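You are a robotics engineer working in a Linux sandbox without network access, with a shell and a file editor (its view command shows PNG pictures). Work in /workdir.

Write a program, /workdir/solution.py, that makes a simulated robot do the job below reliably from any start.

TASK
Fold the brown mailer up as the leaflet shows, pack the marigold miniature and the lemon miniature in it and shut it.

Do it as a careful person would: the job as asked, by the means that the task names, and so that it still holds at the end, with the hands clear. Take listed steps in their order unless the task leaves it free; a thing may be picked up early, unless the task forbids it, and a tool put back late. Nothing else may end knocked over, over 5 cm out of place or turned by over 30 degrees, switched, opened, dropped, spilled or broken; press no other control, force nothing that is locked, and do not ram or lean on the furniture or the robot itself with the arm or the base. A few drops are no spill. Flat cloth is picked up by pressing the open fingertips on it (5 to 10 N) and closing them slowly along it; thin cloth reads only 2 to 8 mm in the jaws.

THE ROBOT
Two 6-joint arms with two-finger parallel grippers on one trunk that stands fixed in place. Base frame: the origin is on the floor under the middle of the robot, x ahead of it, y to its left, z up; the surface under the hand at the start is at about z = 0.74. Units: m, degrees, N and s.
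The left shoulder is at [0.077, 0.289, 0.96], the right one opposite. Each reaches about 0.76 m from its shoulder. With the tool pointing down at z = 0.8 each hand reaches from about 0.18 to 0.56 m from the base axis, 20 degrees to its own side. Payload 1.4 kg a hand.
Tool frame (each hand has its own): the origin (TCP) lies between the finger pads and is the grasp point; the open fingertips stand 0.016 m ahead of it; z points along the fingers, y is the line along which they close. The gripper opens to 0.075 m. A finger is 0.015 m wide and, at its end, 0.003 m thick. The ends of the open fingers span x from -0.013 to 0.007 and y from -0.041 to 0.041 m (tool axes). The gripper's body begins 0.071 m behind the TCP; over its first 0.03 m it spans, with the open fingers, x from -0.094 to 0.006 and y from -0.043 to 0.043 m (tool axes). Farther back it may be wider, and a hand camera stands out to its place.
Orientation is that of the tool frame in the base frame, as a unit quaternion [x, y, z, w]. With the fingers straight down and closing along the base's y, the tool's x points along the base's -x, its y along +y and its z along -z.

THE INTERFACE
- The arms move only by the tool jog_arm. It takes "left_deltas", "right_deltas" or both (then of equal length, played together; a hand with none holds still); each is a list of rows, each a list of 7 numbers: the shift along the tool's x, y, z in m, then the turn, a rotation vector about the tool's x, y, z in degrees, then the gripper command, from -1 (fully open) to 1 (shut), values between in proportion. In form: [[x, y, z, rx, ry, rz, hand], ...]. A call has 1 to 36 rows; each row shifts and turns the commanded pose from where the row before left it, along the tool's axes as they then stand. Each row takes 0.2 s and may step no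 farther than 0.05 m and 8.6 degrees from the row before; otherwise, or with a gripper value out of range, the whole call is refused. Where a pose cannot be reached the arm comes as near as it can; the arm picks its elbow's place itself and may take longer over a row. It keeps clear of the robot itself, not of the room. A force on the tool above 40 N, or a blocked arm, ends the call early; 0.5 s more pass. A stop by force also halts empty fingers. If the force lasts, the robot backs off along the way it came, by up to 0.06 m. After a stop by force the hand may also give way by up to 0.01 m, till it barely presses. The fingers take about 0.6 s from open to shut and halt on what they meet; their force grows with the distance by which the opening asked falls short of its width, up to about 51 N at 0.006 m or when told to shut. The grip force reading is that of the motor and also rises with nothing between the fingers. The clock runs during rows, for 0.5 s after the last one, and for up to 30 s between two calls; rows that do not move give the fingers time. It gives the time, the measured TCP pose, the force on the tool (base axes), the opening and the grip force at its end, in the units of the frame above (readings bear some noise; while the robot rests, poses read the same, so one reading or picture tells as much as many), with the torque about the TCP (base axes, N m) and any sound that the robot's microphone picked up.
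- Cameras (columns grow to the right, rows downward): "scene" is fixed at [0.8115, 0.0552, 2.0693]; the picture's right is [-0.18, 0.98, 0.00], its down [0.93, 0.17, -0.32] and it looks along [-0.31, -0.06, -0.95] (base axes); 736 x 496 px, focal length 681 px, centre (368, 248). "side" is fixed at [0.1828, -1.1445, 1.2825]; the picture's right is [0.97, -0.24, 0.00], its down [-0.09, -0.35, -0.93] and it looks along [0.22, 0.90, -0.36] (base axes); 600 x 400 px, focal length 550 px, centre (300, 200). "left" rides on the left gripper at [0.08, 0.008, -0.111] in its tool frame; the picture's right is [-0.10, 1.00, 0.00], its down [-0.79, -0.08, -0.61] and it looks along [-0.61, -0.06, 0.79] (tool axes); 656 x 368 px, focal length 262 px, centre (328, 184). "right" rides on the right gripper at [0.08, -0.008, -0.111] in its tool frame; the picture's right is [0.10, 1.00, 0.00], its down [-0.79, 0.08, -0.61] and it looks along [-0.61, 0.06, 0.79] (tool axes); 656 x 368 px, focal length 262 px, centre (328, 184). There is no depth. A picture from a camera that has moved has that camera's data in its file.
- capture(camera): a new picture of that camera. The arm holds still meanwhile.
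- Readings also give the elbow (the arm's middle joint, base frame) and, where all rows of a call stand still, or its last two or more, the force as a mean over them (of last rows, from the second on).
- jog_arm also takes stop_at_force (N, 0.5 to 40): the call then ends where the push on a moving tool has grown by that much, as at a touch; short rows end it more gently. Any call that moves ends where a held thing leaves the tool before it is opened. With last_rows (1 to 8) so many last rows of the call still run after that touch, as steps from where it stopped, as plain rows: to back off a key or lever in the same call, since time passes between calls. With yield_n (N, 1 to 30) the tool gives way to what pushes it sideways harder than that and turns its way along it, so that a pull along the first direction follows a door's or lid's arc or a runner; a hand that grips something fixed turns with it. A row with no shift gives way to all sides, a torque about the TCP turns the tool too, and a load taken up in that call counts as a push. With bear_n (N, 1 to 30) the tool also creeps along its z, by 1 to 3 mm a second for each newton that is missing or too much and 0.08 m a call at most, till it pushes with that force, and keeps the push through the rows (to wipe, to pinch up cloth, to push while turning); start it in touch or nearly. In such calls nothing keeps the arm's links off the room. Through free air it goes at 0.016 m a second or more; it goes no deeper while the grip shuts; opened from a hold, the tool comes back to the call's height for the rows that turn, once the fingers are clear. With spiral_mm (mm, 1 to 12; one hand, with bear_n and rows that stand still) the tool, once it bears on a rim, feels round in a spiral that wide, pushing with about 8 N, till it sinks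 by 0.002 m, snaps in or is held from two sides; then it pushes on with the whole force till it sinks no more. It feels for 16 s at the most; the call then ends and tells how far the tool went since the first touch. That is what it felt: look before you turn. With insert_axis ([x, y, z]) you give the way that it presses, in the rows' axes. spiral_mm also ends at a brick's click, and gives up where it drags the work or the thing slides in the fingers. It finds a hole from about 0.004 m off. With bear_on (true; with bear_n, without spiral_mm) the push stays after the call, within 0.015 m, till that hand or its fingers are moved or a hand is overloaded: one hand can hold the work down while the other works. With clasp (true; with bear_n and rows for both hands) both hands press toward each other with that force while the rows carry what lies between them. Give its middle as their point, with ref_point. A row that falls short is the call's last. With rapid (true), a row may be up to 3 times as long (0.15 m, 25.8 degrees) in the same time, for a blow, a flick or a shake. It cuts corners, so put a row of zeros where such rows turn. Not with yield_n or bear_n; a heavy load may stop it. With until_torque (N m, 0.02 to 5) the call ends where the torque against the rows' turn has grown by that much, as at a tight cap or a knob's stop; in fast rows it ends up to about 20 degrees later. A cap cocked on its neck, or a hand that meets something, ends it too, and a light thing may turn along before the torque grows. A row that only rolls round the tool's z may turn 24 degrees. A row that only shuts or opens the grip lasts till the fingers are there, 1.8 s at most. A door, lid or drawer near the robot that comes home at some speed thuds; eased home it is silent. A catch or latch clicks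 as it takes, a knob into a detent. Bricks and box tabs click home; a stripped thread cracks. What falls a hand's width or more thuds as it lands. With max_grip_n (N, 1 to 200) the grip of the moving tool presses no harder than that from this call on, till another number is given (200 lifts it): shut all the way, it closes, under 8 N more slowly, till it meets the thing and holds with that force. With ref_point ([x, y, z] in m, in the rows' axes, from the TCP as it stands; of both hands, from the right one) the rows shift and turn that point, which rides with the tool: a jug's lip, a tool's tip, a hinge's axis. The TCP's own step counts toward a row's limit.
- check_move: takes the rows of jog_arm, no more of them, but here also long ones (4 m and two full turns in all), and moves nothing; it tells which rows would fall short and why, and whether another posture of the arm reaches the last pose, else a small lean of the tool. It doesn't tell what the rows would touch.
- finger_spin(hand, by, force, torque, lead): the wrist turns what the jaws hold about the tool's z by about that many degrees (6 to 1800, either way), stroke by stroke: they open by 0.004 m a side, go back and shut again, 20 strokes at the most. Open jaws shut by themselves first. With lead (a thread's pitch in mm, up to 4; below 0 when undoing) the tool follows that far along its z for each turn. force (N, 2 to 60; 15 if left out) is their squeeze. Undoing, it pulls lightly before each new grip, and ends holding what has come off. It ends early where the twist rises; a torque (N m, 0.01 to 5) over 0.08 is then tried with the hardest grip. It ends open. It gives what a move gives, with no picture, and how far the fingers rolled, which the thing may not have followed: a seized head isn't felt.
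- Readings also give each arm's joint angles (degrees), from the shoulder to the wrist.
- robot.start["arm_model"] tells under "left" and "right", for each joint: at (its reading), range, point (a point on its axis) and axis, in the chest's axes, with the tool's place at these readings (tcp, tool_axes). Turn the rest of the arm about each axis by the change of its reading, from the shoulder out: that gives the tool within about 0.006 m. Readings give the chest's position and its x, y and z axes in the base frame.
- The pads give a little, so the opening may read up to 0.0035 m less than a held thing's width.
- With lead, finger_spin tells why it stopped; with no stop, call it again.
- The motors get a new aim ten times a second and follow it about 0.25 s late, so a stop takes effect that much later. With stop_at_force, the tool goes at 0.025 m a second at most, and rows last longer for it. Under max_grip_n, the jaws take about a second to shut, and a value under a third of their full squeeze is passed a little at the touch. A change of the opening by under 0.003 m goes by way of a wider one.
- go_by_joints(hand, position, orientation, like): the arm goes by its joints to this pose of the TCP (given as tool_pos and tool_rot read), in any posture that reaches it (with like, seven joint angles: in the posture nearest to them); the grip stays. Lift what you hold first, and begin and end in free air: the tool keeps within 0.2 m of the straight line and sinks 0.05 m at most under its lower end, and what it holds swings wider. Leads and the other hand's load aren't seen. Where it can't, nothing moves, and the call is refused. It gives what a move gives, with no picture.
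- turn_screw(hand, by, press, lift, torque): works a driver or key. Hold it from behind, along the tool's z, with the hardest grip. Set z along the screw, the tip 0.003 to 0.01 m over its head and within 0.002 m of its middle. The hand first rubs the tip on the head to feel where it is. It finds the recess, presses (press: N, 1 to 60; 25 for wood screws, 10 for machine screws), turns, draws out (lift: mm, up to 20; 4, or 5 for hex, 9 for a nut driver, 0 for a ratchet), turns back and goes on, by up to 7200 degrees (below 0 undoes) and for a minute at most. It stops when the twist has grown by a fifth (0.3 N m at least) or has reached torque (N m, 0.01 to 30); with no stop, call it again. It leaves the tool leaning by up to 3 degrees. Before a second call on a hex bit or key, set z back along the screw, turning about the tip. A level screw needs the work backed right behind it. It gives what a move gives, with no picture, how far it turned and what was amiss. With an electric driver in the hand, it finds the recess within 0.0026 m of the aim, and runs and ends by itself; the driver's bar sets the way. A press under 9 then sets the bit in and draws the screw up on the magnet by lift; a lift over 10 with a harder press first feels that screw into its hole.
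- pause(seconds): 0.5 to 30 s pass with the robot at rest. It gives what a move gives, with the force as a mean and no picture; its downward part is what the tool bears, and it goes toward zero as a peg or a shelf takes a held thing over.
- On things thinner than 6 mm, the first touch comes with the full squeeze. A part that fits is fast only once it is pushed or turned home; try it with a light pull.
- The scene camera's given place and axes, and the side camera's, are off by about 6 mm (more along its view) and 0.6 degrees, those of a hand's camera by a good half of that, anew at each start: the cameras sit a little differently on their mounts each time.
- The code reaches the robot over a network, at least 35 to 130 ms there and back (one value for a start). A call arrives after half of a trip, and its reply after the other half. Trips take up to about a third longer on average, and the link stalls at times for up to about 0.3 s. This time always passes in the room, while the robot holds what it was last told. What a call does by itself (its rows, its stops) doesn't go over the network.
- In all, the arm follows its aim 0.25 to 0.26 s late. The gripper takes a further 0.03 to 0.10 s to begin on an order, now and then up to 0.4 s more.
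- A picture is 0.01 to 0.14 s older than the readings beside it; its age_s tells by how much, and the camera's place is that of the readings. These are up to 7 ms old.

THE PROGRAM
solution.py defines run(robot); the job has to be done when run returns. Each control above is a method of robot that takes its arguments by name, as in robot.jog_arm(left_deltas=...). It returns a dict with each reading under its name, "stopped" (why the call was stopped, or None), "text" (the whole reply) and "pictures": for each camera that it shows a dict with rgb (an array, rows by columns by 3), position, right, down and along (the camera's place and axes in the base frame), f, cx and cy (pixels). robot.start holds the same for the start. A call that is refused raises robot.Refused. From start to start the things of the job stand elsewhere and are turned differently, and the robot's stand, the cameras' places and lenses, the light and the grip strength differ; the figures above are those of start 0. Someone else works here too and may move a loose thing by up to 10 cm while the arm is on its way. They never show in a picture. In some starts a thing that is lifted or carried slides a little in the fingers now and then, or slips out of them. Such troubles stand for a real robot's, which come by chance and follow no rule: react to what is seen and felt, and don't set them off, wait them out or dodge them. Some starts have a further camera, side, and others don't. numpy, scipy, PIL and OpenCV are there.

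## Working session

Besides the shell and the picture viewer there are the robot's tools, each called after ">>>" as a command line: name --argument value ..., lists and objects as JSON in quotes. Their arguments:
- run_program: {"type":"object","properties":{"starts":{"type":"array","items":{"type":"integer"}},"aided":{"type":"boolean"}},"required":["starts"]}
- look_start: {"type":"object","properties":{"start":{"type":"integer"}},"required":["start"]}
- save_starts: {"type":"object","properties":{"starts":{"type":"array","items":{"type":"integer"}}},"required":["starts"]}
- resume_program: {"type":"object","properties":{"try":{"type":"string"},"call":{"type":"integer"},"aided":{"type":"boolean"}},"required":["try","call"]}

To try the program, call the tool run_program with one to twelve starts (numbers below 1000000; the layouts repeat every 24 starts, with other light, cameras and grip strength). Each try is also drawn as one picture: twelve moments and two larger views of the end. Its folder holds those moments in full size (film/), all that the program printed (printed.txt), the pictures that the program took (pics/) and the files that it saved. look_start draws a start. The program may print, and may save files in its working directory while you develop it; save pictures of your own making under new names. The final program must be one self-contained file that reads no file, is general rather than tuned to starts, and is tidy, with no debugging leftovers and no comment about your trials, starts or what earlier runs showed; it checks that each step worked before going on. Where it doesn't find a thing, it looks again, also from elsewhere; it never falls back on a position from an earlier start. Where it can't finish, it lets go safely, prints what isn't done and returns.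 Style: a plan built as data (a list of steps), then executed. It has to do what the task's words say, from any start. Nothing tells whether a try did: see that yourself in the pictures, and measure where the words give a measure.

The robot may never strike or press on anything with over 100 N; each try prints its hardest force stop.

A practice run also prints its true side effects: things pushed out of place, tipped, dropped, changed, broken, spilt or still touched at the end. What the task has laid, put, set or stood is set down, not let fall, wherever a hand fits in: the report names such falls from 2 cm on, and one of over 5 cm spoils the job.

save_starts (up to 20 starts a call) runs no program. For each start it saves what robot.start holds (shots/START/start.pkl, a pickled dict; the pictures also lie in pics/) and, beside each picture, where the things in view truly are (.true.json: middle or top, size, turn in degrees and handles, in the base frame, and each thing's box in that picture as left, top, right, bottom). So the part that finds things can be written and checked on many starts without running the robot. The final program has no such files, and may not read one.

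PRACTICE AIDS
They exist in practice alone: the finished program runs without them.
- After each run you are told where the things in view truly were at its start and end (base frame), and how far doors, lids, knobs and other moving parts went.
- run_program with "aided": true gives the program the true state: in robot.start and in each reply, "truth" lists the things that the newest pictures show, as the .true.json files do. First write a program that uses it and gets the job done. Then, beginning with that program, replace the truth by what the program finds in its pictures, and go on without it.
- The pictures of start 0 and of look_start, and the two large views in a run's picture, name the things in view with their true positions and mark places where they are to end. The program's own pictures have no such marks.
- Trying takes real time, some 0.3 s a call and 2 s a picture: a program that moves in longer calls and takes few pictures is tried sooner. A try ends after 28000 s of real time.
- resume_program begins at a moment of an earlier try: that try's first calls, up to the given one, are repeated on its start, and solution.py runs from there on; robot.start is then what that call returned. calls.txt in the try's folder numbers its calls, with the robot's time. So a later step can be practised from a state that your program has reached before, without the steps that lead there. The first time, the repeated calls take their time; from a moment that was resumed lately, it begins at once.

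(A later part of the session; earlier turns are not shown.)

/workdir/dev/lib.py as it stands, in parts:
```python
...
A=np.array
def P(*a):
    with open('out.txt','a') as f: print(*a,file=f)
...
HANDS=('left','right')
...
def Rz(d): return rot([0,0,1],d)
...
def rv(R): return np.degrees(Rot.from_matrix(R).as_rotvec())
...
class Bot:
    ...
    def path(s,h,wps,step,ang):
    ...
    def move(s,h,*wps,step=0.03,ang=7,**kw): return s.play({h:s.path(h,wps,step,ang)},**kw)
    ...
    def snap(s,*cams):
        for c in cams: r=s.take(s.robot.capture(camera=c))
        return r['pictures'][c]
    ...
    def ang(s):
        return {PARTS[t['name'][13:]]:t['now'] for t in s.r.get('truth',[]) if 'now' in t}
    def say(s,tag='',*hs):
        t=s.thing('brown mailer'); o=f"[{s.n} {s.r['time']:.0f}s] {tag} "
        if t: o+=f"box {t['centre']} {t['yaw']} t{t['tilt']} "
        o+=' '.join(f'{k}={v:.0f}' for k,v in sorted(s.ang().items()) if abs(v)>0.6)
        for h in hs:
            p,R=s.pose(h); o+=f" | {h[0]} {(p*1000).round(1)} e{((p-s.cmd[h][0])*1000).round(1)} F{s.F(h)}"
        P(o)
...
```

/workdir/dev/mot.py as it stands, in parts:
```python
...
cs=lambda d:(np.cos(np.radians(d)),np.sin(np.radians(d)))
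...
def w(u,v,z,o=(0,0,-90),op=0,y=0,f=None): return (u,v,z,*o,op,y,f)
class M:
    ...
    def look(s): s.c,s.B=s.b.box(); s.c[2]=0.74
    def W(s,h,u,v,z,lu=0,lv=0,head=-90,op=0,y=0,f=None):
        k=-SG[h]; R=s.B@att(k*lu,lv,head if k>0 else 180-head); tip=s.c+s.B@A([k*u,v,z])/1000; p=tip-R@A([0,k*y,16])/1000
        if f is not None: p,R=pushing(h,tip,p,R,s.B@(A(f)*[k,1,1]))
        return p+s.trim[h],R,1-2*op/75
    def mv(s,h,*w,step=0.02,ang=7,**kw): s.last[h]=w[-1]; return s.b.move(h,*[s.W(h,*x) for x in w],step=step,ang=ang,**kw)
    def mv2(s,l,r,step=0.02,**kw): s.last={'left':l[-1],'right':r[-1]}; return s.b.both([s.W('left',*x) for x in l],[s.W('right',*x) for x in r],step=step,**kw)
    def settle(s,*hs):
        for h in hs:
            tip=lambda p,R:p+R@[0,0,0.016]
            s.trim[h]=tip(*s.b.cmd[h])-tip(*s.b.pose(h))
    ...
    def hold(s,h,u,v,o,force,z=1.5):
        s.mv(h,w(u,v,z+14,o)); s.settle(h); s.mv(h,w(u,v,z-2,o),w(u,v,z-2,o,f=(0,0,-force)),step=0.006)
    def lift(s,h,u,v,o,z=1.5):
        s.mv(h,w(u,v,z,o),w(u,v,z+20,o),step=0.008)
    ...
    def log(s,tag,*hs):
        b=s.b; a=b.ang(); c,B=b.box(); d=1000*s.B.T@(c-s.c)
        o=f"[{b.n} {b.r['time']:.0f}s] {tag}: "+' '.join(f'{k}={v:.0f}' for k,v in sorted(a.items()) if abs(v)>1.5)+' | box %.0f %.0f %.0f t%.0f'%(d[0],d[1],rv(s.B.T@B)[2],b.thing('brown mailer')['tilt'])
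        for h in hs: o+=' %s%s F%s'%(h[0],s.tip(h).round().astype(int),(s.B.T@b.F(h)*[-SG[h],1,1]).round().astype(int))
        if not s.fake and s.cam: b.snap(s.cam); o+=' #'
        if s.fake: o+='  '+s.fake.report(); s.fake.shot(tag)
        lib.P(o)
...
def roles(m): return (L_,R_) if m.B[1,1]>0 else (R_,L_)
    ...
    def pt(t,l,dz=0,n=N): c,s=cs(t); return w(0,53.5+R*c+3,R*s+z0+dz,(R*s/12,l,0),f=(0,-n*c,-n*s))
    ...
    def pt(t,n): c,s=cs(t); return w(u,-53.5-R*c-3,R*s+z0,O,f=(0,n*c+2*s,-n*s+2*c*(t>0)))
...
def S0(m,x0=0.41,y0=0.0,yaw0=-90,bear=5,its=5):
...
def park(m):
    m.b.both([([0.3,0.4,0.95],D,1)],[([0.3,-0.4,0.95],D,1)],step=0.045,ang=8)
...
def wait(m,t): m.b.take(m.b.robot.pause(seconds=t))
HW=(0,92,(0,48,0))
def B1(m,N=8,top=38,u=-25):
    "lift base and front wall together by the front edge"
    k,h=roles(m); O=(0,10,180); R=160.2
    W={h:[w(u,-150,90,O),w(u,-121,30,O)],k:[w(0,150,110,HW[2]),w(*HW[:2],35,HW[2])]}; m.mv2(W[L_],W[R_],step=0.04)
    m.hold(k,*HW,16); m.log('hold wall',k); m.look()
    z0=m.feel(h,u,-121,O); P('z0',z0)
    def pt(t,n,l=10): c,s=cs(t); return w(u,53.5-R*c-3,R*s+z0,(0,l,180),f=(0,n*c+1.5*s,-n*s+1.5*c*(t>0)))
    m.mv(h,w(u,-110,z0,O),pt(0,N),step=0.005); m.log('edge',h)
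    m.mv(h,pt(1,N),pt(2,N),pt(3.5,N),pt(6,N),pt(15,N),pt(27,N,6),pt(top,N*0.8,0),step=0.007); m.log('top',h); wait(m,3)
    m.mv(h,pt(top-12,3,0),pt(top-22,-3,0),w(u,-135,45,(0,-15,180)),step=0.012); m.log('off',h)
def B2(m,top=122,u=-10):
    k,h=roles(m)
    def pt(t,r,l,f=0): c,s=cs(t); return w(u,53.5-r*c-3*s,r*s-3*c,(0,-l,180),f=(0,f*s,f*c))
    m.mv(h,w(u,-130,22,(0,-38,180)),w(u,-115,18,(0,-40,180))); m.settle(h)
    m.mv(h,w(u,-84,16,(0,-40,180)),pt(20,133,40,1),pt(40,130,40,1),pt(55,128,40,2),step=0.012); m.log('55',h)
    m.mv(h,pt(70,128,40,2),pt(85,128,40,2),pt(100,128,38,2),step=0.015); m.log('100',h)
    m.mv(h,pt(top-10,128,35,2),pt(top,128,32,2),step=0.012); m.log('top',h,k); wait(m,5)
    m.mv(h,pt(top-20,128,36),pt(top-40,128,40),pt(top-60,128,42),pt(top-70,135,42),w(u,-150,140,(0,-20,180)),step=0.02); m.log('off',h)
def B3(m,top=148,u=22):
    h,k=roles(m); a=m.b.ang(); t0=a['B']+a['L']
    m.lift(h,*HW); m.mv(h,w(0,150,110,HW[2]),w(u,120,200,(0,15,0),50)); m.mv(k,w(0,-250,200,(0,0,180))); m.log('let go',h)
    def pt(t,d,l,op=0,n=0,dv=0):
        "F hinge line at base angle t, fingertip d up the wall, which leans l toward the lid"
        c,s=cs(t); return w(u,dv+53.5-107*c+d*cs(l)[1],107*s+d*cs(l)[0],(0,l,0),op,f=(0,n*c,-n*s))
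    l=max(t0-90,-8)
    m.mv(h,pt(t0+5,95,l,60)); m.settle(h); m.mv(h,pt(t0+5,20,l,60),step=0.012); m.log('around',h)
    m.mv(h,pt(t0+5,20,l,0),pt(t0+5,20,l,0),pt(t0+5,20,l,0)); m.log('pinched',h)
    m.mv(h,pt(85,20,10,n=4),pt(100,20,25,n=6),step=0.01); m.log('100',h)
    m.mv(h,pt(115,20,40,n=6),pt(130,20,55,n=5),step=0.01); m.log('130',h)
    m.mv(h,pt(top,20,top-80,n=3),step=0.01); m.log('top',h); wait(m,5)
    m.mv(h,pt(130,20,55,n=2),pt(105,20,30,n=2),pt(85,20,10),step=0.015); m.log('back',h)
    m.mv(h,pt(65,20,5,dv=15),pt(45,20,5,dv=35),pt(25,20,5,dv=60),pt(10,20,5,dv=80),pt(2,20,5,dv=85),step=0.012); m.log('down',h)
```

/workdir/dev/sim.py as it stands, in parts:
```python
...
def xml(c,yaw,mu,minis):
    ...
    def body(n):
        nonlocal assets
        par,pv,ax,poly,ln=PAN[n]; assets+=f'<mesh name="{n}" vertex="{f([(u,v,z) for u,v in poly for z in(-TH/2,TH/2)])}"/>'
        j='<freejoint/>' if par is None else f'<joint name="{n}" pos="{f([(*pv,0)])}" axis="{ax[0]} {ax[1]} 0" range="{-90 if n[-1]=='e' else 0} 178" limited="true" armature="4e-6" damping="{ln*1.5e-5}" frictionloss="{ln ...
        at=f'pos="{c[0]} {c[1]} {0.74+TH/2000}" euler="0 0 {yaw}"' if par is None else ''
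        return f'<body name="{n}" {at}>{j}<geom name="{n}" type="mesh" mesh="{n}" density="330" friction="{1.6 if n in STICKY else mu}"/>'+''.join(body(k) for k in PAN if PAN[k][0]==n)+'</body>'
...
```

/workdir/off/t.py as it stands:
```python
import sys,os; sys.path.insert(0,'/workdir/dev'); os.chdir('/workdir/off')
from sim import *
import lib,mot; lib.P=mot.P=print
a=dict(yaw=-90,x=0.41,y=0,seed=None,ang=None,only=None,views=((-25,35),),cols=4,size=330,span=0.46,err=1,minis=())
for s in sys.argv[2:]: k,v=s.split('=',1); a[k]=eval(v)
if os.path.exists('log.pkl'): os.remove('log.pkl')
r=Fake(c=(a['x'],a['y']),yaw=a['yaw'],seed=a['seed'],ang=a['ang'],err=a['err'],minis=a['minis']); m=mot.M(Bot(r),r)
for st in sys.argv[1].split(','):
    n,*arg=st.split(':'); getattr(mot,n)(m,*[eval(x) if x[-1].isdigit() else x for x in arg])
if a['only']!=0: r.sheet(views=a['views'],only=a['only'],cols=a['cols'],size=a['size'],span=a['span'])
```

View /workdir/v/a.jpg

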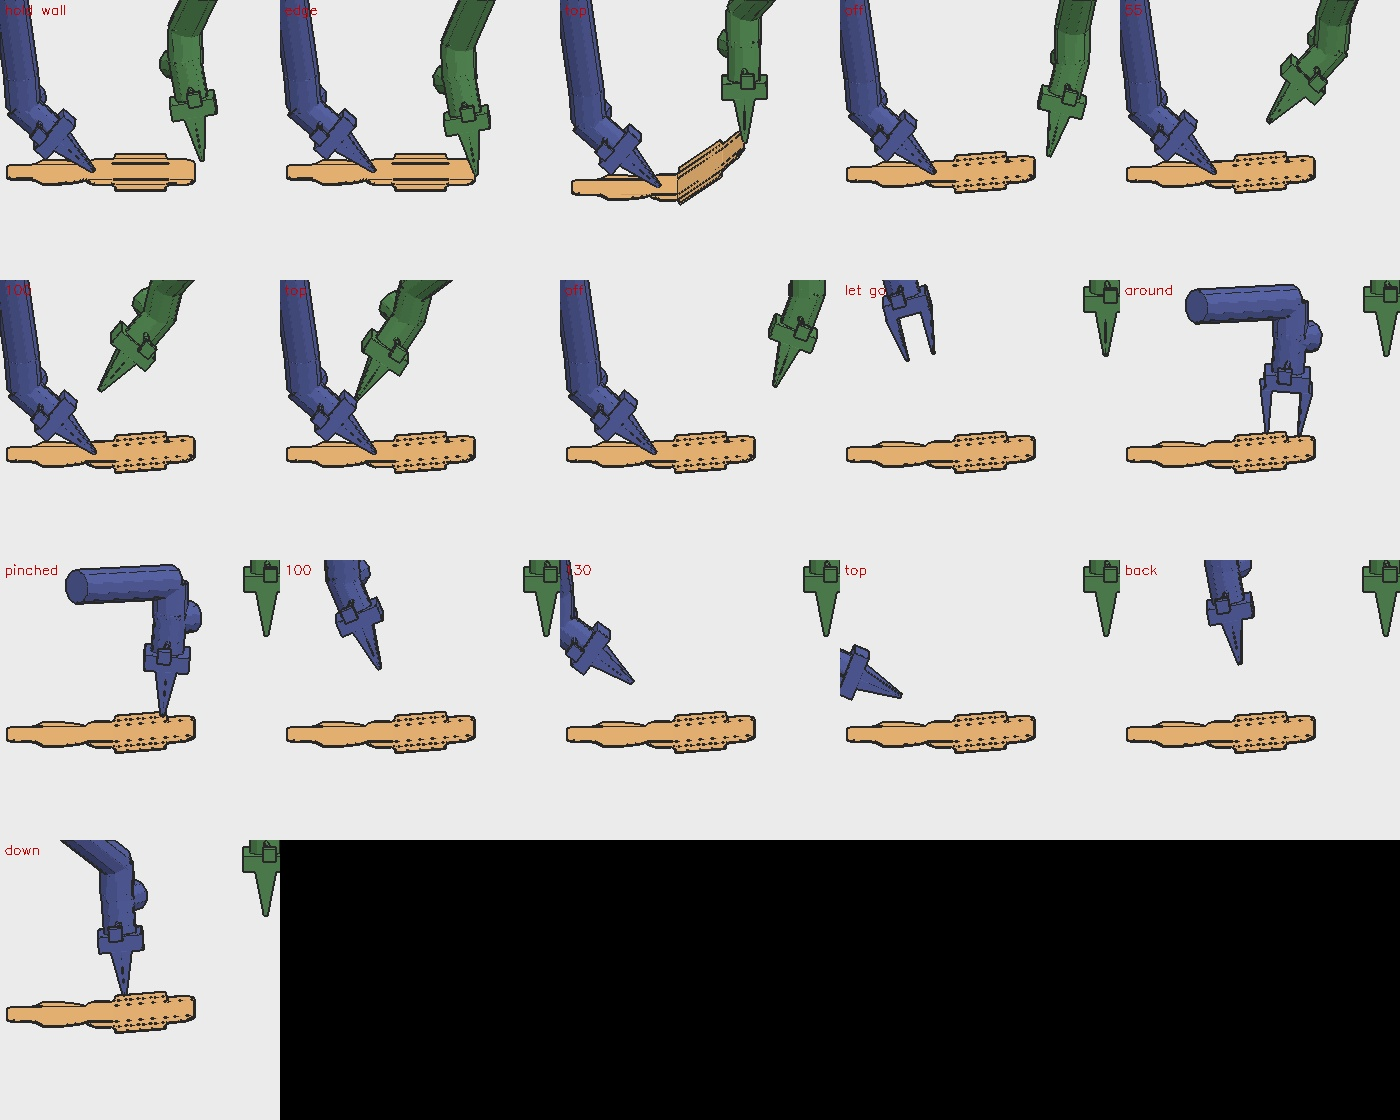

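```bash
cd /workdir; python - <<'E'
s=open('dev/mot.py').read()
s=s.replace("m.mv(h,pt(top-12,3,0),pt(top-22,-3,0),w(u,-135,45,(0,-15,180)),step=0.012)","m.mv(h,pt(top-8,3,0),w(u,-125,100,(0,-5,180)),w(u,-140,70,(0,-15,180)),step=0.012)")
s=s.replace("def B1(m,N=8,top=38","def B1(m,N=8,top=44")
open('dev/mot.py','w').write(s)
E
python off/t.py B1,B2,B3 yaw=0 x=0.40 y=-0.04 "views=((0,10),)" cols=5 size=280 span=0.55 2>&1 | cut -c1-220
```

```text
[3 6s] hold wall:  | box 0 -0 0 t0 l[ 2 92  3] F[ 1  4 21]  l.f:B=21 | gap120 lim(15, 'l', -9, 3, 103, 73, 90, -9)
z0 -1
[8 11s] edge:  | box 0 0 0 t0 r[ -25 -110    1] F[-1 -8  6]  l.f:B=21 r.f:table=12 r.f:F=5 | gap120 lim(42, 'r')
[9 15s] top: B=40 F=6 | box 0 13 0 t40 r[-24 -67 108] F[ 0 -7  3]  r.f:table=4 r.f:F=9 l.f:B=22 | gap120 lim(32, 'r')
[11 21s] off: B=4 | box 0 0 0 t4 r[ -25 -139   69] F[1 1 2]  r.f:F=8 l.f:B=20 | gap120 lim(32, 'r')
[13 26s] 55: B=4 | box 1 0 0 t4 r[ -3 -15 107] F[-1  0 -2]  l.f:B=23 | gap120 lim(48, 'r')
[14 28s] 100: B=4 | box 1 0 0 t4 r[ -2  80 130] F[-4 -2 -1]  l.f:B=19 | gap65 lim(49, 'r')
[15 30s] top: B=4 | box 1 0 0 t4 r[ -2 126 112] F[-5 -4 -1] l[-1 90  3] F[ 1  1 19]  l.f:B=19 | gap21 l.slab/r.fing-1 lim(50, 'r')
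[17 39s] off: B=4 | box 1 0 0 t4 r[  -2 -146  139] F[-1  1 -2]  l.f:B=22 | gap23 l.slab/r.fing-1 lim(31, 'r')
[20 45s] let go: B=5 | box 1 -0 0 t5 l[ 16 118 199] F[ 0  0 -1]  l.f:B=19 | gap120 lim(12, 'r', 1, 25, 78, 75, 90, 1)
   UNREACHABLE left (np.float64(-63.847385424900644), 10) [ 0.3817 -0.1084  0.8664] [50. 75. 14. 97. 95. 50.]
   UNREACHABLE left (np.float64(-60.88703001554751), 0) [ 0.3822 -0.1075  0.8555] [50. 76. 14. 96. 95. 50.]
[22 49s] around: B=5 | box 1 -1 0 t5 l[ 32 -45  47] F[0 0 1]   | gap74 lim(-64, 'l', 49, 75, 13, 97, 95, 50)
   UNREACHABLE left (np.float64(-51.014269128444525), 0) [ 0.3841 -0.1043  0.8121] [49. 81. 14. 92. 95. 50.]
[23 51s] pinched: B=5 | box 1 -1 0 t5 l[ 32 -44  46] F[0 0 0]   | gap89 lim(-51, 'l', 49, 80, 13, 91, 95, 49)
   UNREACHABLE left (np.float64(-42.989539641324676), 0) [ 0.3841 -0.0969  0.8178] [49. 80. 14. 91. 95. 49.]
[24 55s] 100: B=5 | box 1 -1 0 t5 l[ 19  79 137] F[-4 -3  2]   | gap90 lim(-47, 'l', 48, 80, 13, 91, 94, 49)
[25 57s] 130: B=5 | box 1 -1 0 t5 l[ 18 133 108] F[-1  0  2]   | gap120 lim(35, 'l')
[26 58s] top: B=5 | box 1 -1 0 t5 l[ 19 155  82] F[2 0 2]   | gap120 lim(21, 'l')
[28 66s] back: B=5 | box 1 -2 0 t5 l[ 12  38 145] F[ 5  5 -2]   | gap120 lim(22, 'l')
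[29 69s] down: B=5 | box 1 -2 0 t5 l[20 28 44] F[-2 -1  2]   | gap120 lim(14, 'l', 39, 50, 53, 73, 86, 39)
```

View /workdir/v/a.jpg

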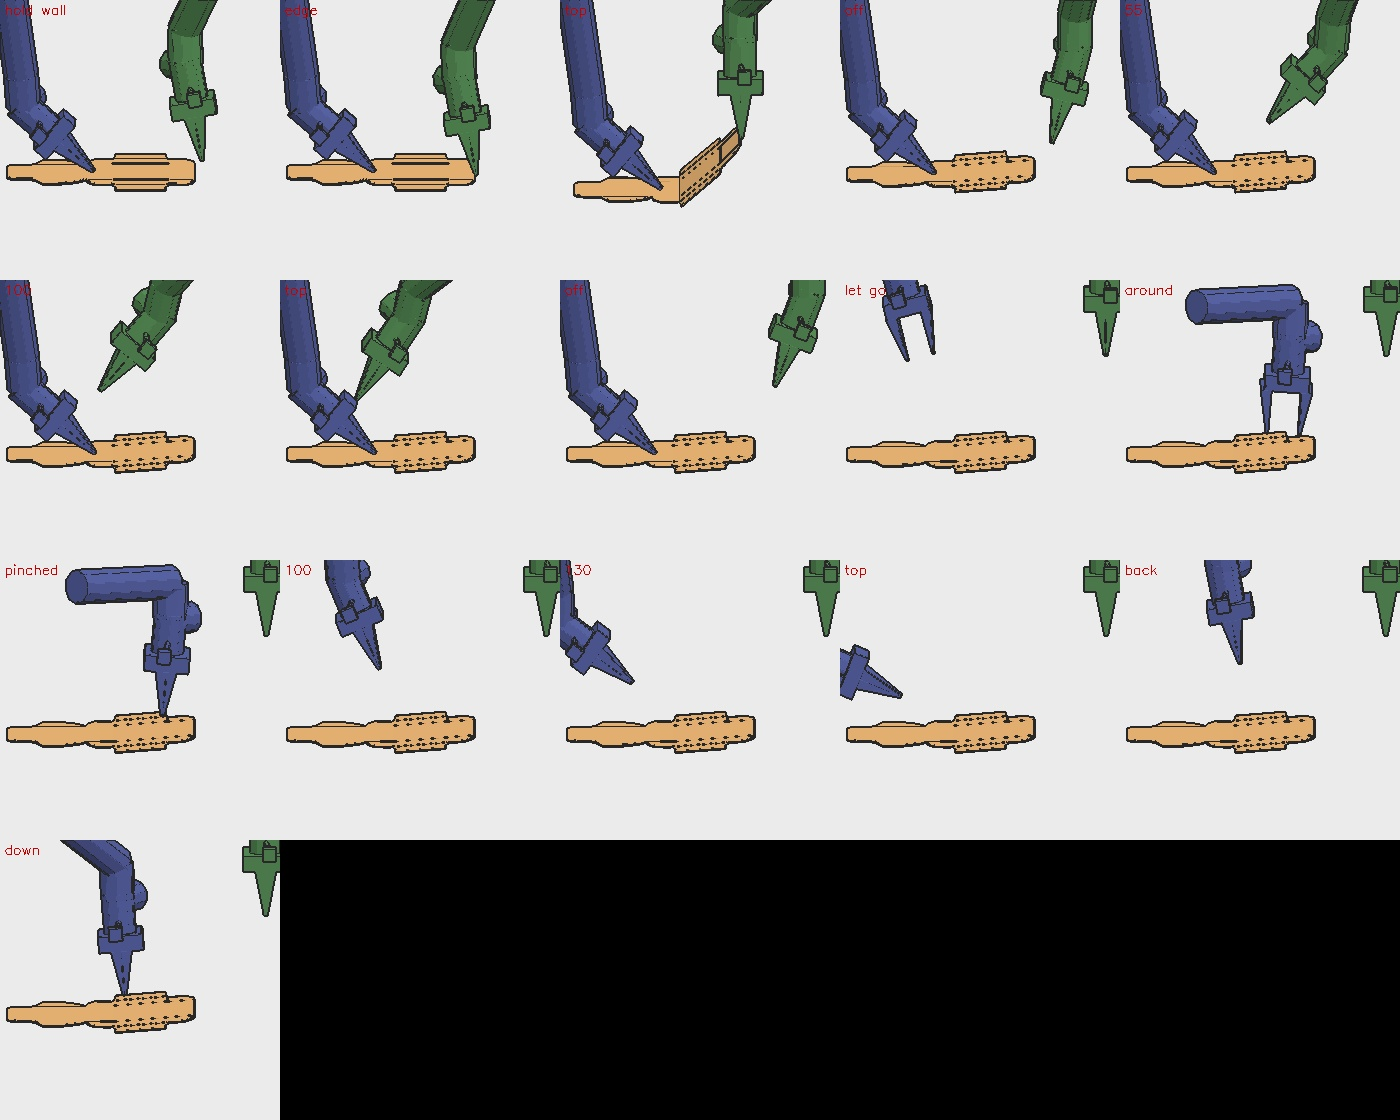

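```bash
cd /workdir; python - <<'E'
s=open('dev/sim.py').read()
s=s.replace('damping="{ln*1.5e-5}"','damping="{ln*(6e-5 if n=="B" else 1.5e-5)}"')
open('dev/sim.py','w').write(s)
E
python off/t.py B1,B2,B3 yaw=0 x=0.40 y=-0.04 "views=((0,10),)" cols=5 size=280 span=0.55 2>&1 | cut -c1-220
```

```text
[3 6s] hold wall:  | box 0 -0 0 t0 l[ 2 92  3] F[ 1  4 21]  l.f:B=20 | gap120 lim(15, 'l', -9, 3, 103, 73, 90, -9)
z0 -1
[8 11s] edge:  | box 0 0 0 t0 r[ -25 -110    1] F[-1 -8  6]  l.f:B=21 r.f:table=12 r.f:F=5 | gap120 lim(42, 'r')
[9 15s] top: B=40 F=6 | box 0 13 0 t40 r[-24 -67 108] F[ 0 -7  3]  r.f:table=4 r.f:F=10 l.f:B=22 | gap120 lim(32, 'r')
[11 21s] off: B=15 | box 0 2 0 t15 r[ -25 -139   69] F[1 1 2]  r.f:F=8 l.f:B=21 | gap120 lim(32, 'r')
[13 26s] 55: B=56 F=4 | box 1 24 0 t56 r[ -7 -18 104] F[-1 -1 -3]  l.f:B=22 r.f:F=10 | gap120 lim(48, 'r')
[14 28s] 100: B=99 F=2 | box 1 63 0 t100 r[ -7  73 124] F[-4 -4 -2]  r.f:F=1 l.f:B=19 | gap67 lim(49, 'r')
[15 30s] top: B=121 F=2 | box 1 82 0 t122 r[ -7 119 108] F[-5 -5 -1] l[-1 90  3] F[ 1  1 19]  r.f:F=1 l.f:B=19 | gap22 l.slab/r.fing-1 lim(50, 'r')
[17 39s] off: B=69 | box 1 35 0 t69 r[  -2 -146  139] F[-1  1 -2]  r.f:F=1 l.f:B=19 | gap24 l.slab/r.fing1 lim(31, 'r')
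[20 45s] let go: B=67 | box 1 33 0 t67 l[ 16 118 199] F[ 0  0 -1]  l.f:B=18 | gap120 lim(12, 'r', 1, 25, 78, 75, 90, 1)
   UNREACHABLE left (np.float64(-39.55044288455777), 5) [ 0.3817 -0.0321  0.952 ] [ 44.  65.  14. 107.  96.  44.]
   UNREACHABLE left (np.float64(-28.59505963659014), 0) [ 0.3758 -0.0255  0.9449] [ 44.  65.  14. 106.  96.  44.]
[22 49s] around: B=67 | box 1 32 0 t67 l[ 69  66 141] F[-5 -5  2]   | gap120 lim(-40, 'l', 44, 65, 13, 106, 95, 44)
[23 50s] pinched: B=67 | box 1 32 0 t67 l[ 68  65 141] F[ 0 -1  1]   | gap120 lim(12, 'l', 43, 41, 67, 76, 95, 43)
[24 52s] 100: B=67 | box 1 32 0 t67 l[ 68 128 135] F[-4 -2  1]   | gap120 lim(15, 'l', 42, 39, 71, 73, 94, 42)
[25 54s] 130: B=67 | box 1 31 0 t67 l[ 68 181 107] F[0 0 2]   | gap120 lim(34, 'l')
[26 56s] top: B=67 | box 1 31 0 t67 l[ 63 204  77] F[ 3 -5  1]   | gap120 lim(21, 'l')
[28 64s] back: B=67 | box 1 30 0 t67 l[ 62  87 143] F[ 4  4 -2]   | gap120 lim(23, 'l')
[29 67s] down: B=67 | box 1 29 0 t67 l[69 77 42] F[ 0 -1  2]   | gap120 lim(27, 'l')
```

View /workdir/v/a.jpg

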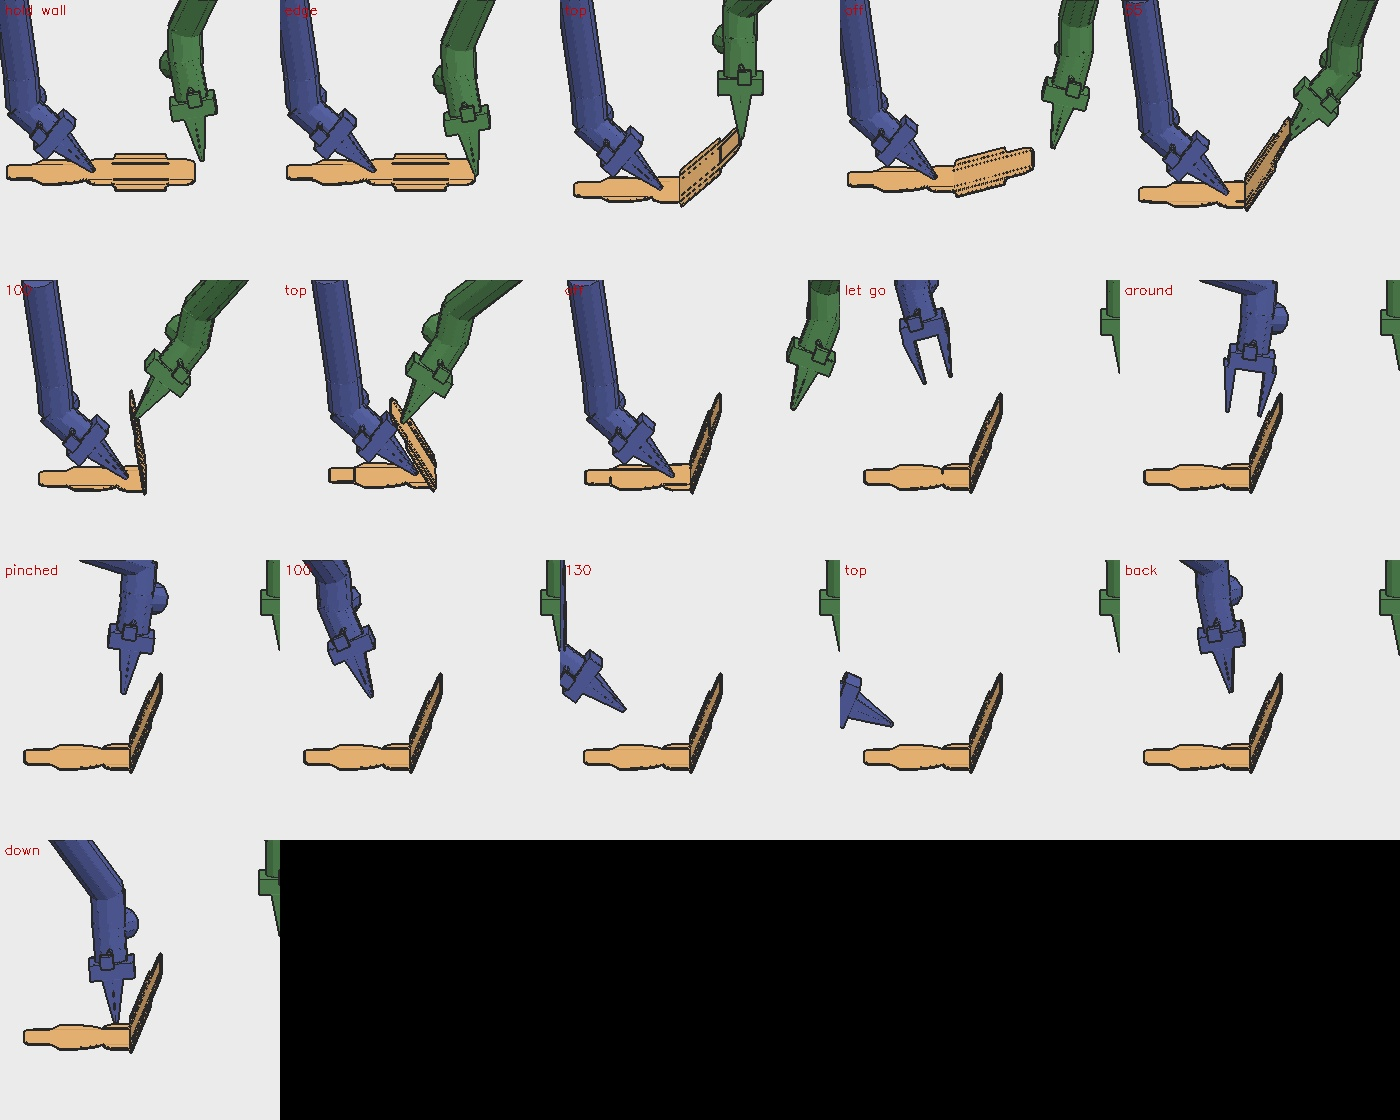

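```bash
cd /workdir; python - <<'E'
s=open('dev/mot.py').read()
s=s[:s.index("def B3(m,top=148")]
s=s.replace("m.mv(h,pt(top-20,128,36),pt(top-40,128,40),pt(top-60,128,42),pt(top-70,135,42),w(u,-150,140,(0,-20,180)),step=0.02); m.log('off',h)","m.mv(h,pt(top-20,128,36),pt(top-40,128,40),pt(top-60,128,42),pt(top-70,120,46),step=0.02); m.log('off',h)")
s+='''
HL=(0,196,(0,40,0))
def B3(m,top=150,u=-10):
    k,h=roles(m); r=98
    def pt(t,r,l,f=0): c,s=cs(t); return w(u,53.5-r*c-3*s,r*s-3*c,(0,-l,180),f=(0,f*s,f*c))
    m.lift(k,*HW); m.mv(k,w(*HL[:2],22,HL[2])); m.hold(k,*HL,14); m.log('hold lid',k)
    m.mv(h,pt(55,r,46),pt(70,r,44,1),pt(90,r,42,1),pt(110,r,38,2),step=0.012); m.log('110',h)
    m.mv(h,pt(125,r,32,2),pt(140,r,26,3),step=0.01); m.log('140',h)
    m.mv(h,pt(top,r,22,3),step=0.006); m.log('top',h); wait(m,5)
    m.mv(h,pt(135,r,26),pt(120,r,32),pt(100,r,38),pt(75,r,42),pt(60,r+20,35),step=0.015); m.log('off',h)
def B4(m,u=-22,x0=0.41):
    k,h=roles(m); a=m.b.ang(); t0=a['B']+a['L']
    def pt(t,d,l,op=0,dv=0):
        "F hinge line at base angle t, fingertip d up the wall, which leans l toward the front"
        c,s=cs(t); return w(u,dv+53.5-107*c-d*cs(l)[1],107*s+d*cs(l)[0],(0,-l,180),op)
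    l=14
    m.mv(h,w(u,-30,170,(0,-25,180),60),pt(t0,85,l,60)); m.settle(h); m.mv(h,pt(t0,22,l,60),step=0.012); m.log('around',h)
    m.mv(h,*[pt(t0,22,l,0)]*4); m.log('pinched',h)
    m.lift(k,*HL); m.mv(k,w(0,330,120,HL[2])); m.log('free',h)
    m.mv(h,pt(65,22,10),pt(45,22,5),pt(25,22,0),pt(10,22,0),pt(1,22,0),step=0.012); m.log('down',h)
    turn(m,h,pt(1,22,0),x0,0,-90)
    m.mv(h,pt(1,22,0,40),pt(1,22,0,40),pt(1,70,0,40)); m.log('released',h); m.look()
def turn(m,h,wp,x,y,yaw):
    c0,B0=m.c,m.B; d=(yaw-rv(B0)[2]+180)%360-180; ws=[]
    for t in np.linspace(0,1,10)[1:]:
        m.c=c0+(A([x,y,0.74])-c0)*t; m.B=Rz(d*t)@B0; ws.append(m.W(h,*wp))
    m.b.move(h,*ws,step=0.012,ang=5); m.log('turned',h)
'''
open('dev/mot.py','w').write(s)
E
python off/t.py B1,B2,B3,B4 yaw=0 x=0.40 y=-0.04 "views=((0,10),)" cols=5 size=280 span=0.55 "only=range(7,19)" 2>&1 | cut -c1-220 | tail -12
```

```text
[22 46s] 110: B=106 L=6 | box 1 74 0 t113 r[-4 88 95] F[-4 -3  0]  l.f:L=19 r.f:base=1 | gap120 lim(44, 'r')
[23 48s] 140: B=135 L=9 | box 1 98 0 t144 r[ -4 130  65] F[-4 -5  1]  r.f:base=2 l.f:L=19 | gap87 lim(49, 'r')
[24 49s] top: B=144 L=12 lbe=-2 rbe=-2 | box 1 103 0 t156 r[ -4 140  51] F[-4 -5  2]  r.f:base=2 l.f:L=19 | gap70 lim(40, 'r')
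[26 57s] off: B=84 | box 1 48 0 t84 r[ -4  -4 101] F[-1  1 -2]  r.f:base=2 l.f:L=18 | gap75 lim(45, 'r')
[28 61s] around: B=84 | box 1 48 0 t84 r[-30  33 129] F[2 0 2]  l.f:L=18 | gap120 lim(18, 'r')
[29 62s] pinched: B=78 | box 1 42 -0 t78 r[-30  25 132] F[ 2 -4 11]  l.f:L=21 r.f:F=43 | gap120 lim(32, 'r')
[31 66s] free: B=78 | box 0 44 0 t78 r[-30  24 141] F[ 2 -7 24]  r.f:F=67 l.f:L=19 | gap120 lim(22, 'l')
[32 70s] down: B=82 F=90 | box -0 -2 0 t0 r[-31 -55  35] F[ 0 -1 20]  r.f:F=80 | gap120 lim(32, 'r')
   UNREACHABLE right (np.float64(-15.269659335310934), 17) [0.3528 0.0196 0.7798] [ 43.  41.  97.  43.  90. 133.]
[33 74s] turned: B=82 F=99 | box 60 -43 16 t0 r[ 46 -96  31] F[17  2 27]  r.f:F=50 | gap120 lim(-15, 'r', 43, 40, 96, 42, 90, 133)
   UNREACHABLE right (np.float64(-15.269659335310934), 0) [0.3528 0.0196 0.7798] [ 43.  41.  97.  43.  90. 133.]
[34 75s] released: B=82 F=54 | box 22 3 3 t0 r[-21 -66  71] F[ 1 -1 -2]  r.f:F=26 | gap120 lim(-15, 'r', 43, 35, 93, 51, 90, 133)
```

View /workdir/v/a.jpg

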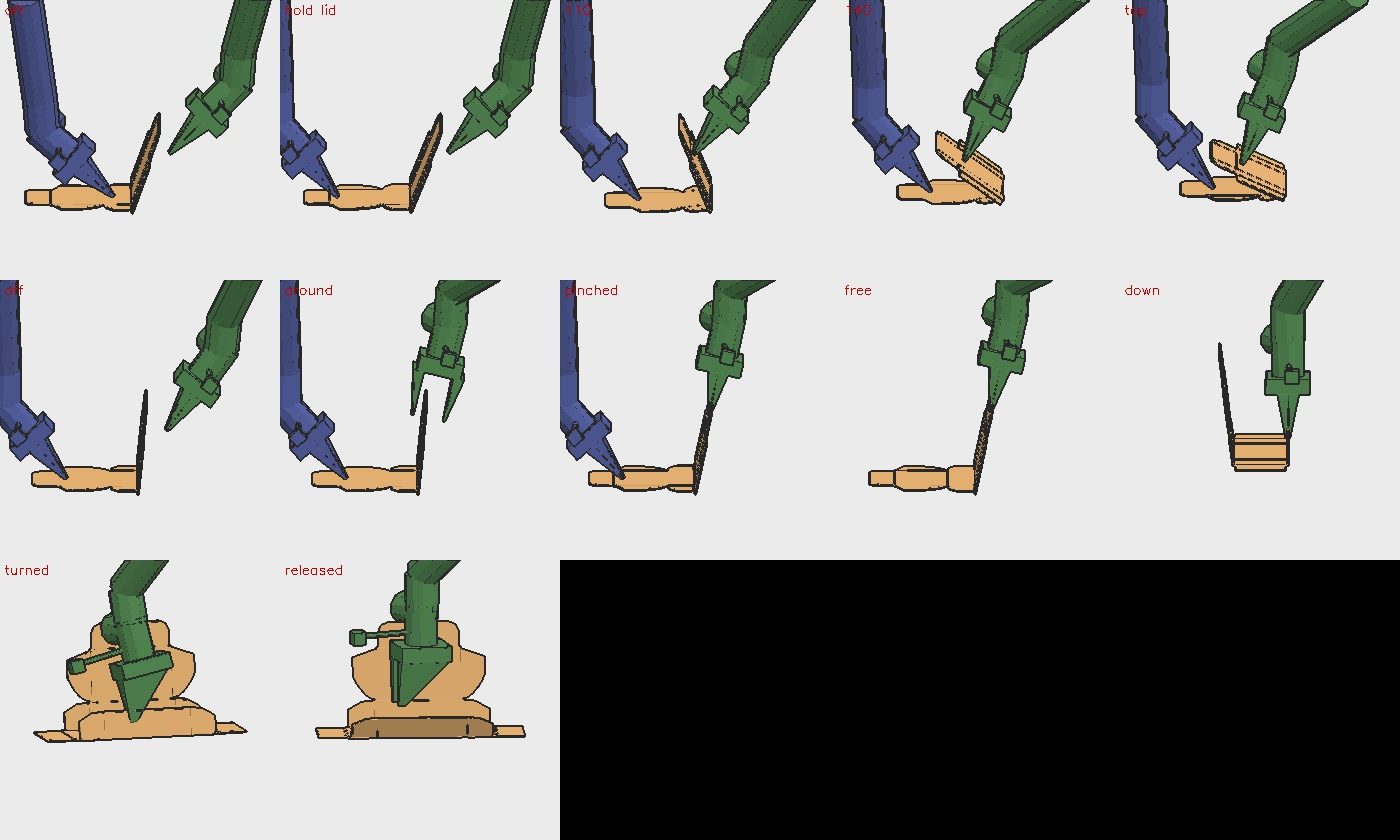

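```bash
cd /workdir; python - <<'E'
s=open('dev/mot.py').read()
a=s.index("def B4(m"); b=s.index("def turn(")
s=s[:a]+'''def B4(m,u=24,x0=0.41):
    h,k=roles(m); a=m.b.ang(); t0=a['B']+a['L']
    def pt(t,d,l,op=0,dv=0,dz=0):
        "F hinge line at base angle t, fingertip d up the wall, which leans l toward the lid"
        c,s=cs(t); return w(u,dv+53.5-107*c+d*cs(l)[1],107*s+d*cs(l)[0]+dz,(0,l,0),op)
    l=14
    m.lift(h,*HL); m.mv2(*[{h:[w(u,200,120,(0,30,0),0),w(u,130,190,(0,24,0),70)],k:[w(0,-100,130,(0,-30,180)),w(0,-220,150,(0,-10,180))]}[x] for x in HANDS],step=0.03)
    m.mv(h,pt(t0,75,22,70,-22)); m.settle(h); m.mv(h,pt(t0,22,l,70,-6),step=0.012); m.log('around',h)
    m.mv(h,*[pt(t0,22,l,0,-6)]*4); m.log('pinched',h)
    m.mv(h,pt(65,22,10,0,25),pt(45,22,6,0,55),pt(25,22,4,0,80),pt(10,22,3,0,85),pt(0,22,3,0,85,3),step=0.012); m.log('down',h)
    m.c=m.c+m.B@[0,0.085,0]; turn(m,h,pt(0,22,3,dz=3),x0,0,-90)
    m.mv(h,pt(0,22,3),*[pt(0,22,3,60)]*3,pt(0,75,3,60)); m.log('released',h); m.look()
'''+s[b:]
open('dev/mot.py','w').write(s)
E
python off/t.py B1,B2,B3,B4 yaw=0 x=0.39 y=-0.01 "views=((0,10),)" cols=5 size=280 span=0.55 only=0 2>&1 | cut -c1-220 
```

```text
[3 6s] hold wall:  | box 0 -0 0 t0 l[ 2 92  3] F[ 1  4 21]  l.f:B=21 | gap120 lim(15, 'l', -9, 3, 103, 73, 90, -9)
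z0 -1
[8 11s] edge:  | box 0 0 0 t0 r[ -25 -110    1] F[-1 -8  6]  l.f:B=21 r.f:table=9 r.f:F=6 | gap120 lim(40, 'r')
[9 15s] top: B=40 F=6 | box 0 13 0 t40 r[-24 -67 108] F[ 0 -7  4]  r.f:table=3 r.f:F=9 l.f:B=22 | gap120 lim(31, 'r')
[11 21s] off: B=15 | box 0 2 0 t15 r[ -25 -139   69] F[1 1 2]  r.f:F=8 l.f:B=23 | gap120 lim(32, 'r')
[13 26s] 55: B=56 F=4 | box 1 25 0 t56 r[ -8 -18 104] F[-1 -1 -3]  l.f:B=22 r.f:F=10 | gap120 lim(49, 'r')
[14 28s] 100: B=99 F=2 | box 1 63 0 t100 r[ -7  73 124] F[-4 -4 -2]  r.f:F=1 l.f:B=19 | gap67 lim(51, 'r')
[15 30s] top: B=121 F=2 | box 1 82 0 t122 r[ -7 119 108] F[-5 -6 -1] l[-1 90  3] F[ 1  1 19]  r.f:F=1 l.f:B=19 | gap22 l.slab/r.fing-1 lim(50, 'r')
[17 37s] off: B=70 | box 1 36 0 t70 r[ -9 -22  92] F[1 0 2]  r.f:F=1 l.f:B=19 | gap24 l.slab/r.fing1 lim(46, 'r')
[21 44s] hold lid: B=68 | box 1 33 0 t68 l[  4 196   3] F[ 0  2 19]  l.f:B=19 l.f:L=19 | gap120 lim(41, 'l')
[22 47s] 110: B=106 L=6 | box 1 75 0 t113 r[-4 89 95] F[-4 -4  0]  l.f:L=19 r.f:base=1 | gap120 lim(46, 'r')
[23 49s] 140: B=136 L=9 | box 1 98 0 t144 r[ -4 131  65] F[-5 -6  0]  r.f:base=2 l.f:L=19 | gap88 lim(45, 'r')
[24 50s] top: B=144 L=12 | box 1 103 0 t156 r[ -4 141  52] F[-5 -6  1]  r.f:base=2 l.f:L=18 | gap71 lim(29, 'r')
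[26 58s] off: B=84 | box 1 48 0 t84 r[ -4  -3 101] F[-1  1 -2]  r.f:base=2 l.f:L=18 | gap75 lim(34, 'r')
[30 65s] around: B=84 | box 1 48 0 t84 l[ 24  42 128] F[2 2 1]  l.f:L=18 | gap120 lim(26, 'r')
[31 66s] pinched: B=96 F=7 | box 3 32 0 t96 l[ 22  42 127] F[0 0 1]  l.f:F=11 | gap120 lim(34, 'l')
[32 69s] down: B=83 F=90 | box 2 83 0 t3 l[22 30 26] F[1 0 2]  l.f:F=123 | gap120 lim(31, 'l')
[33 73s] turned: B=83 F=90 | box 1 6 0 t3 l[ 23 -47  26] F[ 1 -1  1]  l.f:F=69 | gap115 lim(35, 'l')
[34 75s] released: B=84 F=49 | box 1 23 0 t0 l[ 19 -42  73] F[ 1 -1 -2]  l.f:F=32 | gap107 lim(26, 'l')
```

```bash
cd /workdir; tail -32 dev/mot.py; cat > solution.py <<'E'
import sys; sys.path.insert(0,'/workdir/dev')
from mot import *
@guard
def run(robot):
    b=Bot(robot); m=M(b); park(m); b.snap('scene')
    S0(m,0.39,-0.01,0); b.say('flat')
    B1(m); need(m,B=10)
    B2(m); need(m,B=55)
    B3(m); need(m,B=72)
    B4(m); park(m); b.snap('scene'); b.say('end')
E
cat >> dev/mot.py <<'E'
def need(m,**k):
    a=m.b.ang()
    if any(a.get(n,v)<v for n,v in k.items()): P('NOT MET',k); raise Halt
E
```

```text
    m.mv(h,w(u,-130,22,(0,-38,180)),w(u,-115,18,(0,-40,180))); m.settle(h)
    m.mv(h,w(u,-84,16,(0,-40,180)),pt(20,133,40,1),pt(40,130,40,1),pt(55,128,40,2),step=0.012); m.log('55',h)
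    m.mv(h,pt(70,128,40,2),pt(85,128,40,2),pt(100,128,38,2),step=0.015); m.log('100',h)
    m.mv(h,pt(top-10,128,35,2),pt(top,128,32,2),step=0.012); m.log('top',h,k); wait(m,5)
    m.mv(h,pt(top-20,128,36),pt(top-40,128,40),pt(top-60,128,42),pt(top-70,120,46),step=0.02); m.log('off',h)

HL=(0,196,(0,40,0))
def B3(m,top=150,u=-10):
    k,h=roles(m); r=98
    def pt(t,r,l,f=0): c,s=cs(t); return w(u,53.5-r*c-3*s,r*s-3*c,(0,-l,180),f=(0,f*s,f*c))
    m.lift(k,*HW); m.mv(k,w(*HL[:2],22,HL[2])); m.hold(k,*HL,14); m.log('hold lid',k)
    m.mv(h,pt(55,r,46),pt(70,r,44,1),pt(90,r,42,1),pt(110,r,38,2),step=0.012); m.log('110',h)
    m.mv(h,pt(125,r,32,2),pt(140,r,26,3),step=0.01); m.log('140',h)
    m.mv(h,pt(top,r,22,3),step=0.006); m.log('top',h); wait(m,5)
    m.mv(h,pt(135,r,26),pt(120,r,32),pt(100,r,38),pt(75,r,42),pt(60,r+20,35),step=0.015); m.log('off',h)
def B4(m,u=24,x0=0.41):
    h,k=roles(m); a=m.b.ang(); t0=a['B']+a['L']
    def pt(t,d,l,op=0,dv=0,dz=0):
        "F hinge line at base angle t, fingertip d up the wall, which leans l toward the lid"
        c,s=cs(t); return w(u,dv+53.5-107*c+d*cs(l)[1],107*s+d*cs(l)[0]+dz,(0,l,0),op)
    l=14
    m.lift(h,*HL); m.mv2(*[{h:[w(u,200,120,(0,30,0),0),w(u,130,190,(0,24,0),70)],k:[w(0,-100,130,(0,-30,180)),w(0,-220,150,(0,-10,180))]}[x] for x in HANDS],step=0.03)
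    m.mv(h,pt(t0,75,22,70,-22)); m.settle(h); m.mv(h,pt(t0,22,l,70,-6),step=0.012); m.log('around',h)
    m.mv(h,*[pt(t0,22,l,0,-6)]*4); m.log('pinched',h)
    m.mv(h,pt(65,22,10,0,25),pt(45,22,6,0,55),pt(25,22,4,0,80),pt(10,22,3,0,85),pt(0,22,3,0,85,3),step=0.012); m.log('down',h)
    m.c=m.c+m.B@[0,0.085,0]; turn(m,h,pt(0,22,3,dz=3),x0,0,-90)
    m.mv(h,pt(0,22,3),*[pt(0,22,3,60)]*3,pt(0,75,3,60)); m.log('released',h); m.look()
def turn(m,h,wp,x,y,yaw):
    c0,B0=m.c,m.B; d=(yaw-rv(B0)[2]+180)%360-180; ws=[]
    for t in np.linspace(0,1,10)[1:]:
        m.c=c0+(A([x,y,0.74])-c0)*t; m.B=Rz(d*t)@B0; ws.append(m.W(h,*wp))
    m.b.move(h,*ws,step=0.012,ang=5); m.log('turned',h)
```

>>> run_program --starts '[4]' --aided true

```text
start 4: the program ran to its end; ended at 110 s after 47 calls; force stops 0; side effects: none; picture: runs/035_start4/film.png
truly, at the start (base frame, m): brown mailer middle [0.454, 0.009, 0.741], turned -48.0 degrees; marigold miniature middle [0.494, 0.405, 0.748], turned 73.0 degrees; brown mailer inside top [0.457, 0.012, 0.742], turned -48.0 degrees; lemon miniature middle [0.462, -0.319, 0.748], turned -31.0 degrees; brown mailer front wall middle [0.394, -0.045, 0.741], turned to 0.0 degrees (shut 90.0, open 0.0); brown mailer left front ear middle [0.32, 0.038, 0.741], turned to -0.0 degrees (shut 90.0, open 0.0); brown mailer right front ear middle [0.47, -0.127, 0.741], turned to -0.0 degrees (shut 90.0, open 0.0); brown mailer left inner wall middle [0.335, 0.139, 0.741], turned to 0.0 degrees (shut 90.0, open 0.0); brown mailer left wall top middle [0.354, 0.118, 0.741], turned to 0.0 degrees (shut 90.0, open 0.0); brown mailer left outer wall middle [0.374, 0.096, 0.741], turned to -0.0 degrees (shut 90.0, open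 0.0); brown mailer left back ear middle [0.437, 0.145, 0.741], turned to 0.0 degrees (shut 90.0, open 0.0); brown mailer right outer wall middle [0.533, -0.078, 0.741], turned to -0.0 degrees (shut 90.0, open 0.0); brown mailer right wall top middle [0.553, -0.1, 0.741], turned to 0.0 degrees (shut 90.0, open 0.0); brown mailer right inner wall middle [0.572, -0.121, 0.741], turned to 0.0 degrees (shut 90.0, open 0.0); brown mailer back wall middle [0.513, 0.063, 0.741], turned to -0.0 degrees (shut 90.0, open 0.0); brown mailer left lid wing middle [0.504, 0.193, 0.741], turned to 0.0 degrees (shut 90.0, open 0.0)
truly, at the end (base frame, m): brown mailer middle [0.36, 0.15, 0.741], turned -23.0 degrees; marigold miniature middle [0.494, 0.405, 0.748], turned 73.0 degrees; brown mailer inside top [0.362, 0.153, 0.742], turned -23.0 degrees; lemon miniature middle [0.462, -0.319, 0.748], turned -31.0 degrees; brown mailer left lid wing middle [0.303, 0.277, 0.841], turned to 0.4 degrees (shut 90.0, open 0.0); brown mailer tuck flap middle [0.408, 0.261, 0.911], turned to 0.3 degrees (shut 90.0, open 0.0); brown mailer lid middle [0.397, 0.236, 0.839], turned to 3.2 degrees (shut 90.0, open 0.0); brown mailer left back ear middle [0.283, 0.252, 0.764], turned to 0.3 degrees (shut 90.0, open 0.0); brown mailer back wall middle [0.386, 0.209, 0.766], turned to 66.0 degrees (shut 90.0, open 0.0); brown mailer left wall top middle [0.225, 0.208, 0.741], turned to -0.0 degrees (shut 90.0, open 0.0); brown mailer left inner wall middle [0.198, 0.219, 0.741], turned to -0.0 degrees (shut 90.0, open 0.0); brown mailer left outer wall middle [0.252, 0.196, 0.741], turned to -0.1 degrees (shut 90.0, open 0.0); brown mailer right lid wing middle [0.492, 0.196, 0.841], turned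 to 0.3 degrees (shut 90.0, open 0.0); brown mailer left front ear middle [0.227, 0.122, 0.747], turned to -0.0 degrees (shut 90.0, open 0.0); brown mailer right back ear middle [0.488, 0.164, 0.764], turned to 0.1 degrees (shut 90.0, open 0.0); brown mailer front wall middle [0.329, 0.076, 0.747], turned to 12.8 degrees (shut 90.0, open 0.0)
truly, parts that move: brown mailer front wall turns from 90 (shut) to 0 (open) degrees: 0 at the start, 0 to 13 on the way, 12.8 at the end; brown mailer left front ear turns from 90 (shut) to 0 (open) degrees: -0 at the start, -0 to 0.1 on the way, -0 at the end; brown mailer right front ear turns from 90 (shut) to 0 (open) degrees: -0 at the start, -0 to 0.1 on the way, 0 at the end; brown mailer left inner wall turns from 90 (shut) to 0 (open) degrees: 0 at the start, 0 to 0 on the way, -0 at the end; brown mailer left wall top turns from 90 (shut) to 0 (open) degrees: 0 at the start, 0 to 0 on the way, -0 at the end; brown mailer left outer wall turns from 90 (shut) to 0 (open) degrees: -0 at the start, -0.4 to 1 on the way, -0.1 at the end; brown mailer left back ear turns from 90 (shut) to 0 (open) degrees: 0 at the start, -2.5 to 0.3 on the way, 0.3 at the end; brown mailer right outer wall turns from 90 (shut) to 0 (open) degrees: -0 at the start, -0.7 to 1 on the way, 0.5 at the end
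```

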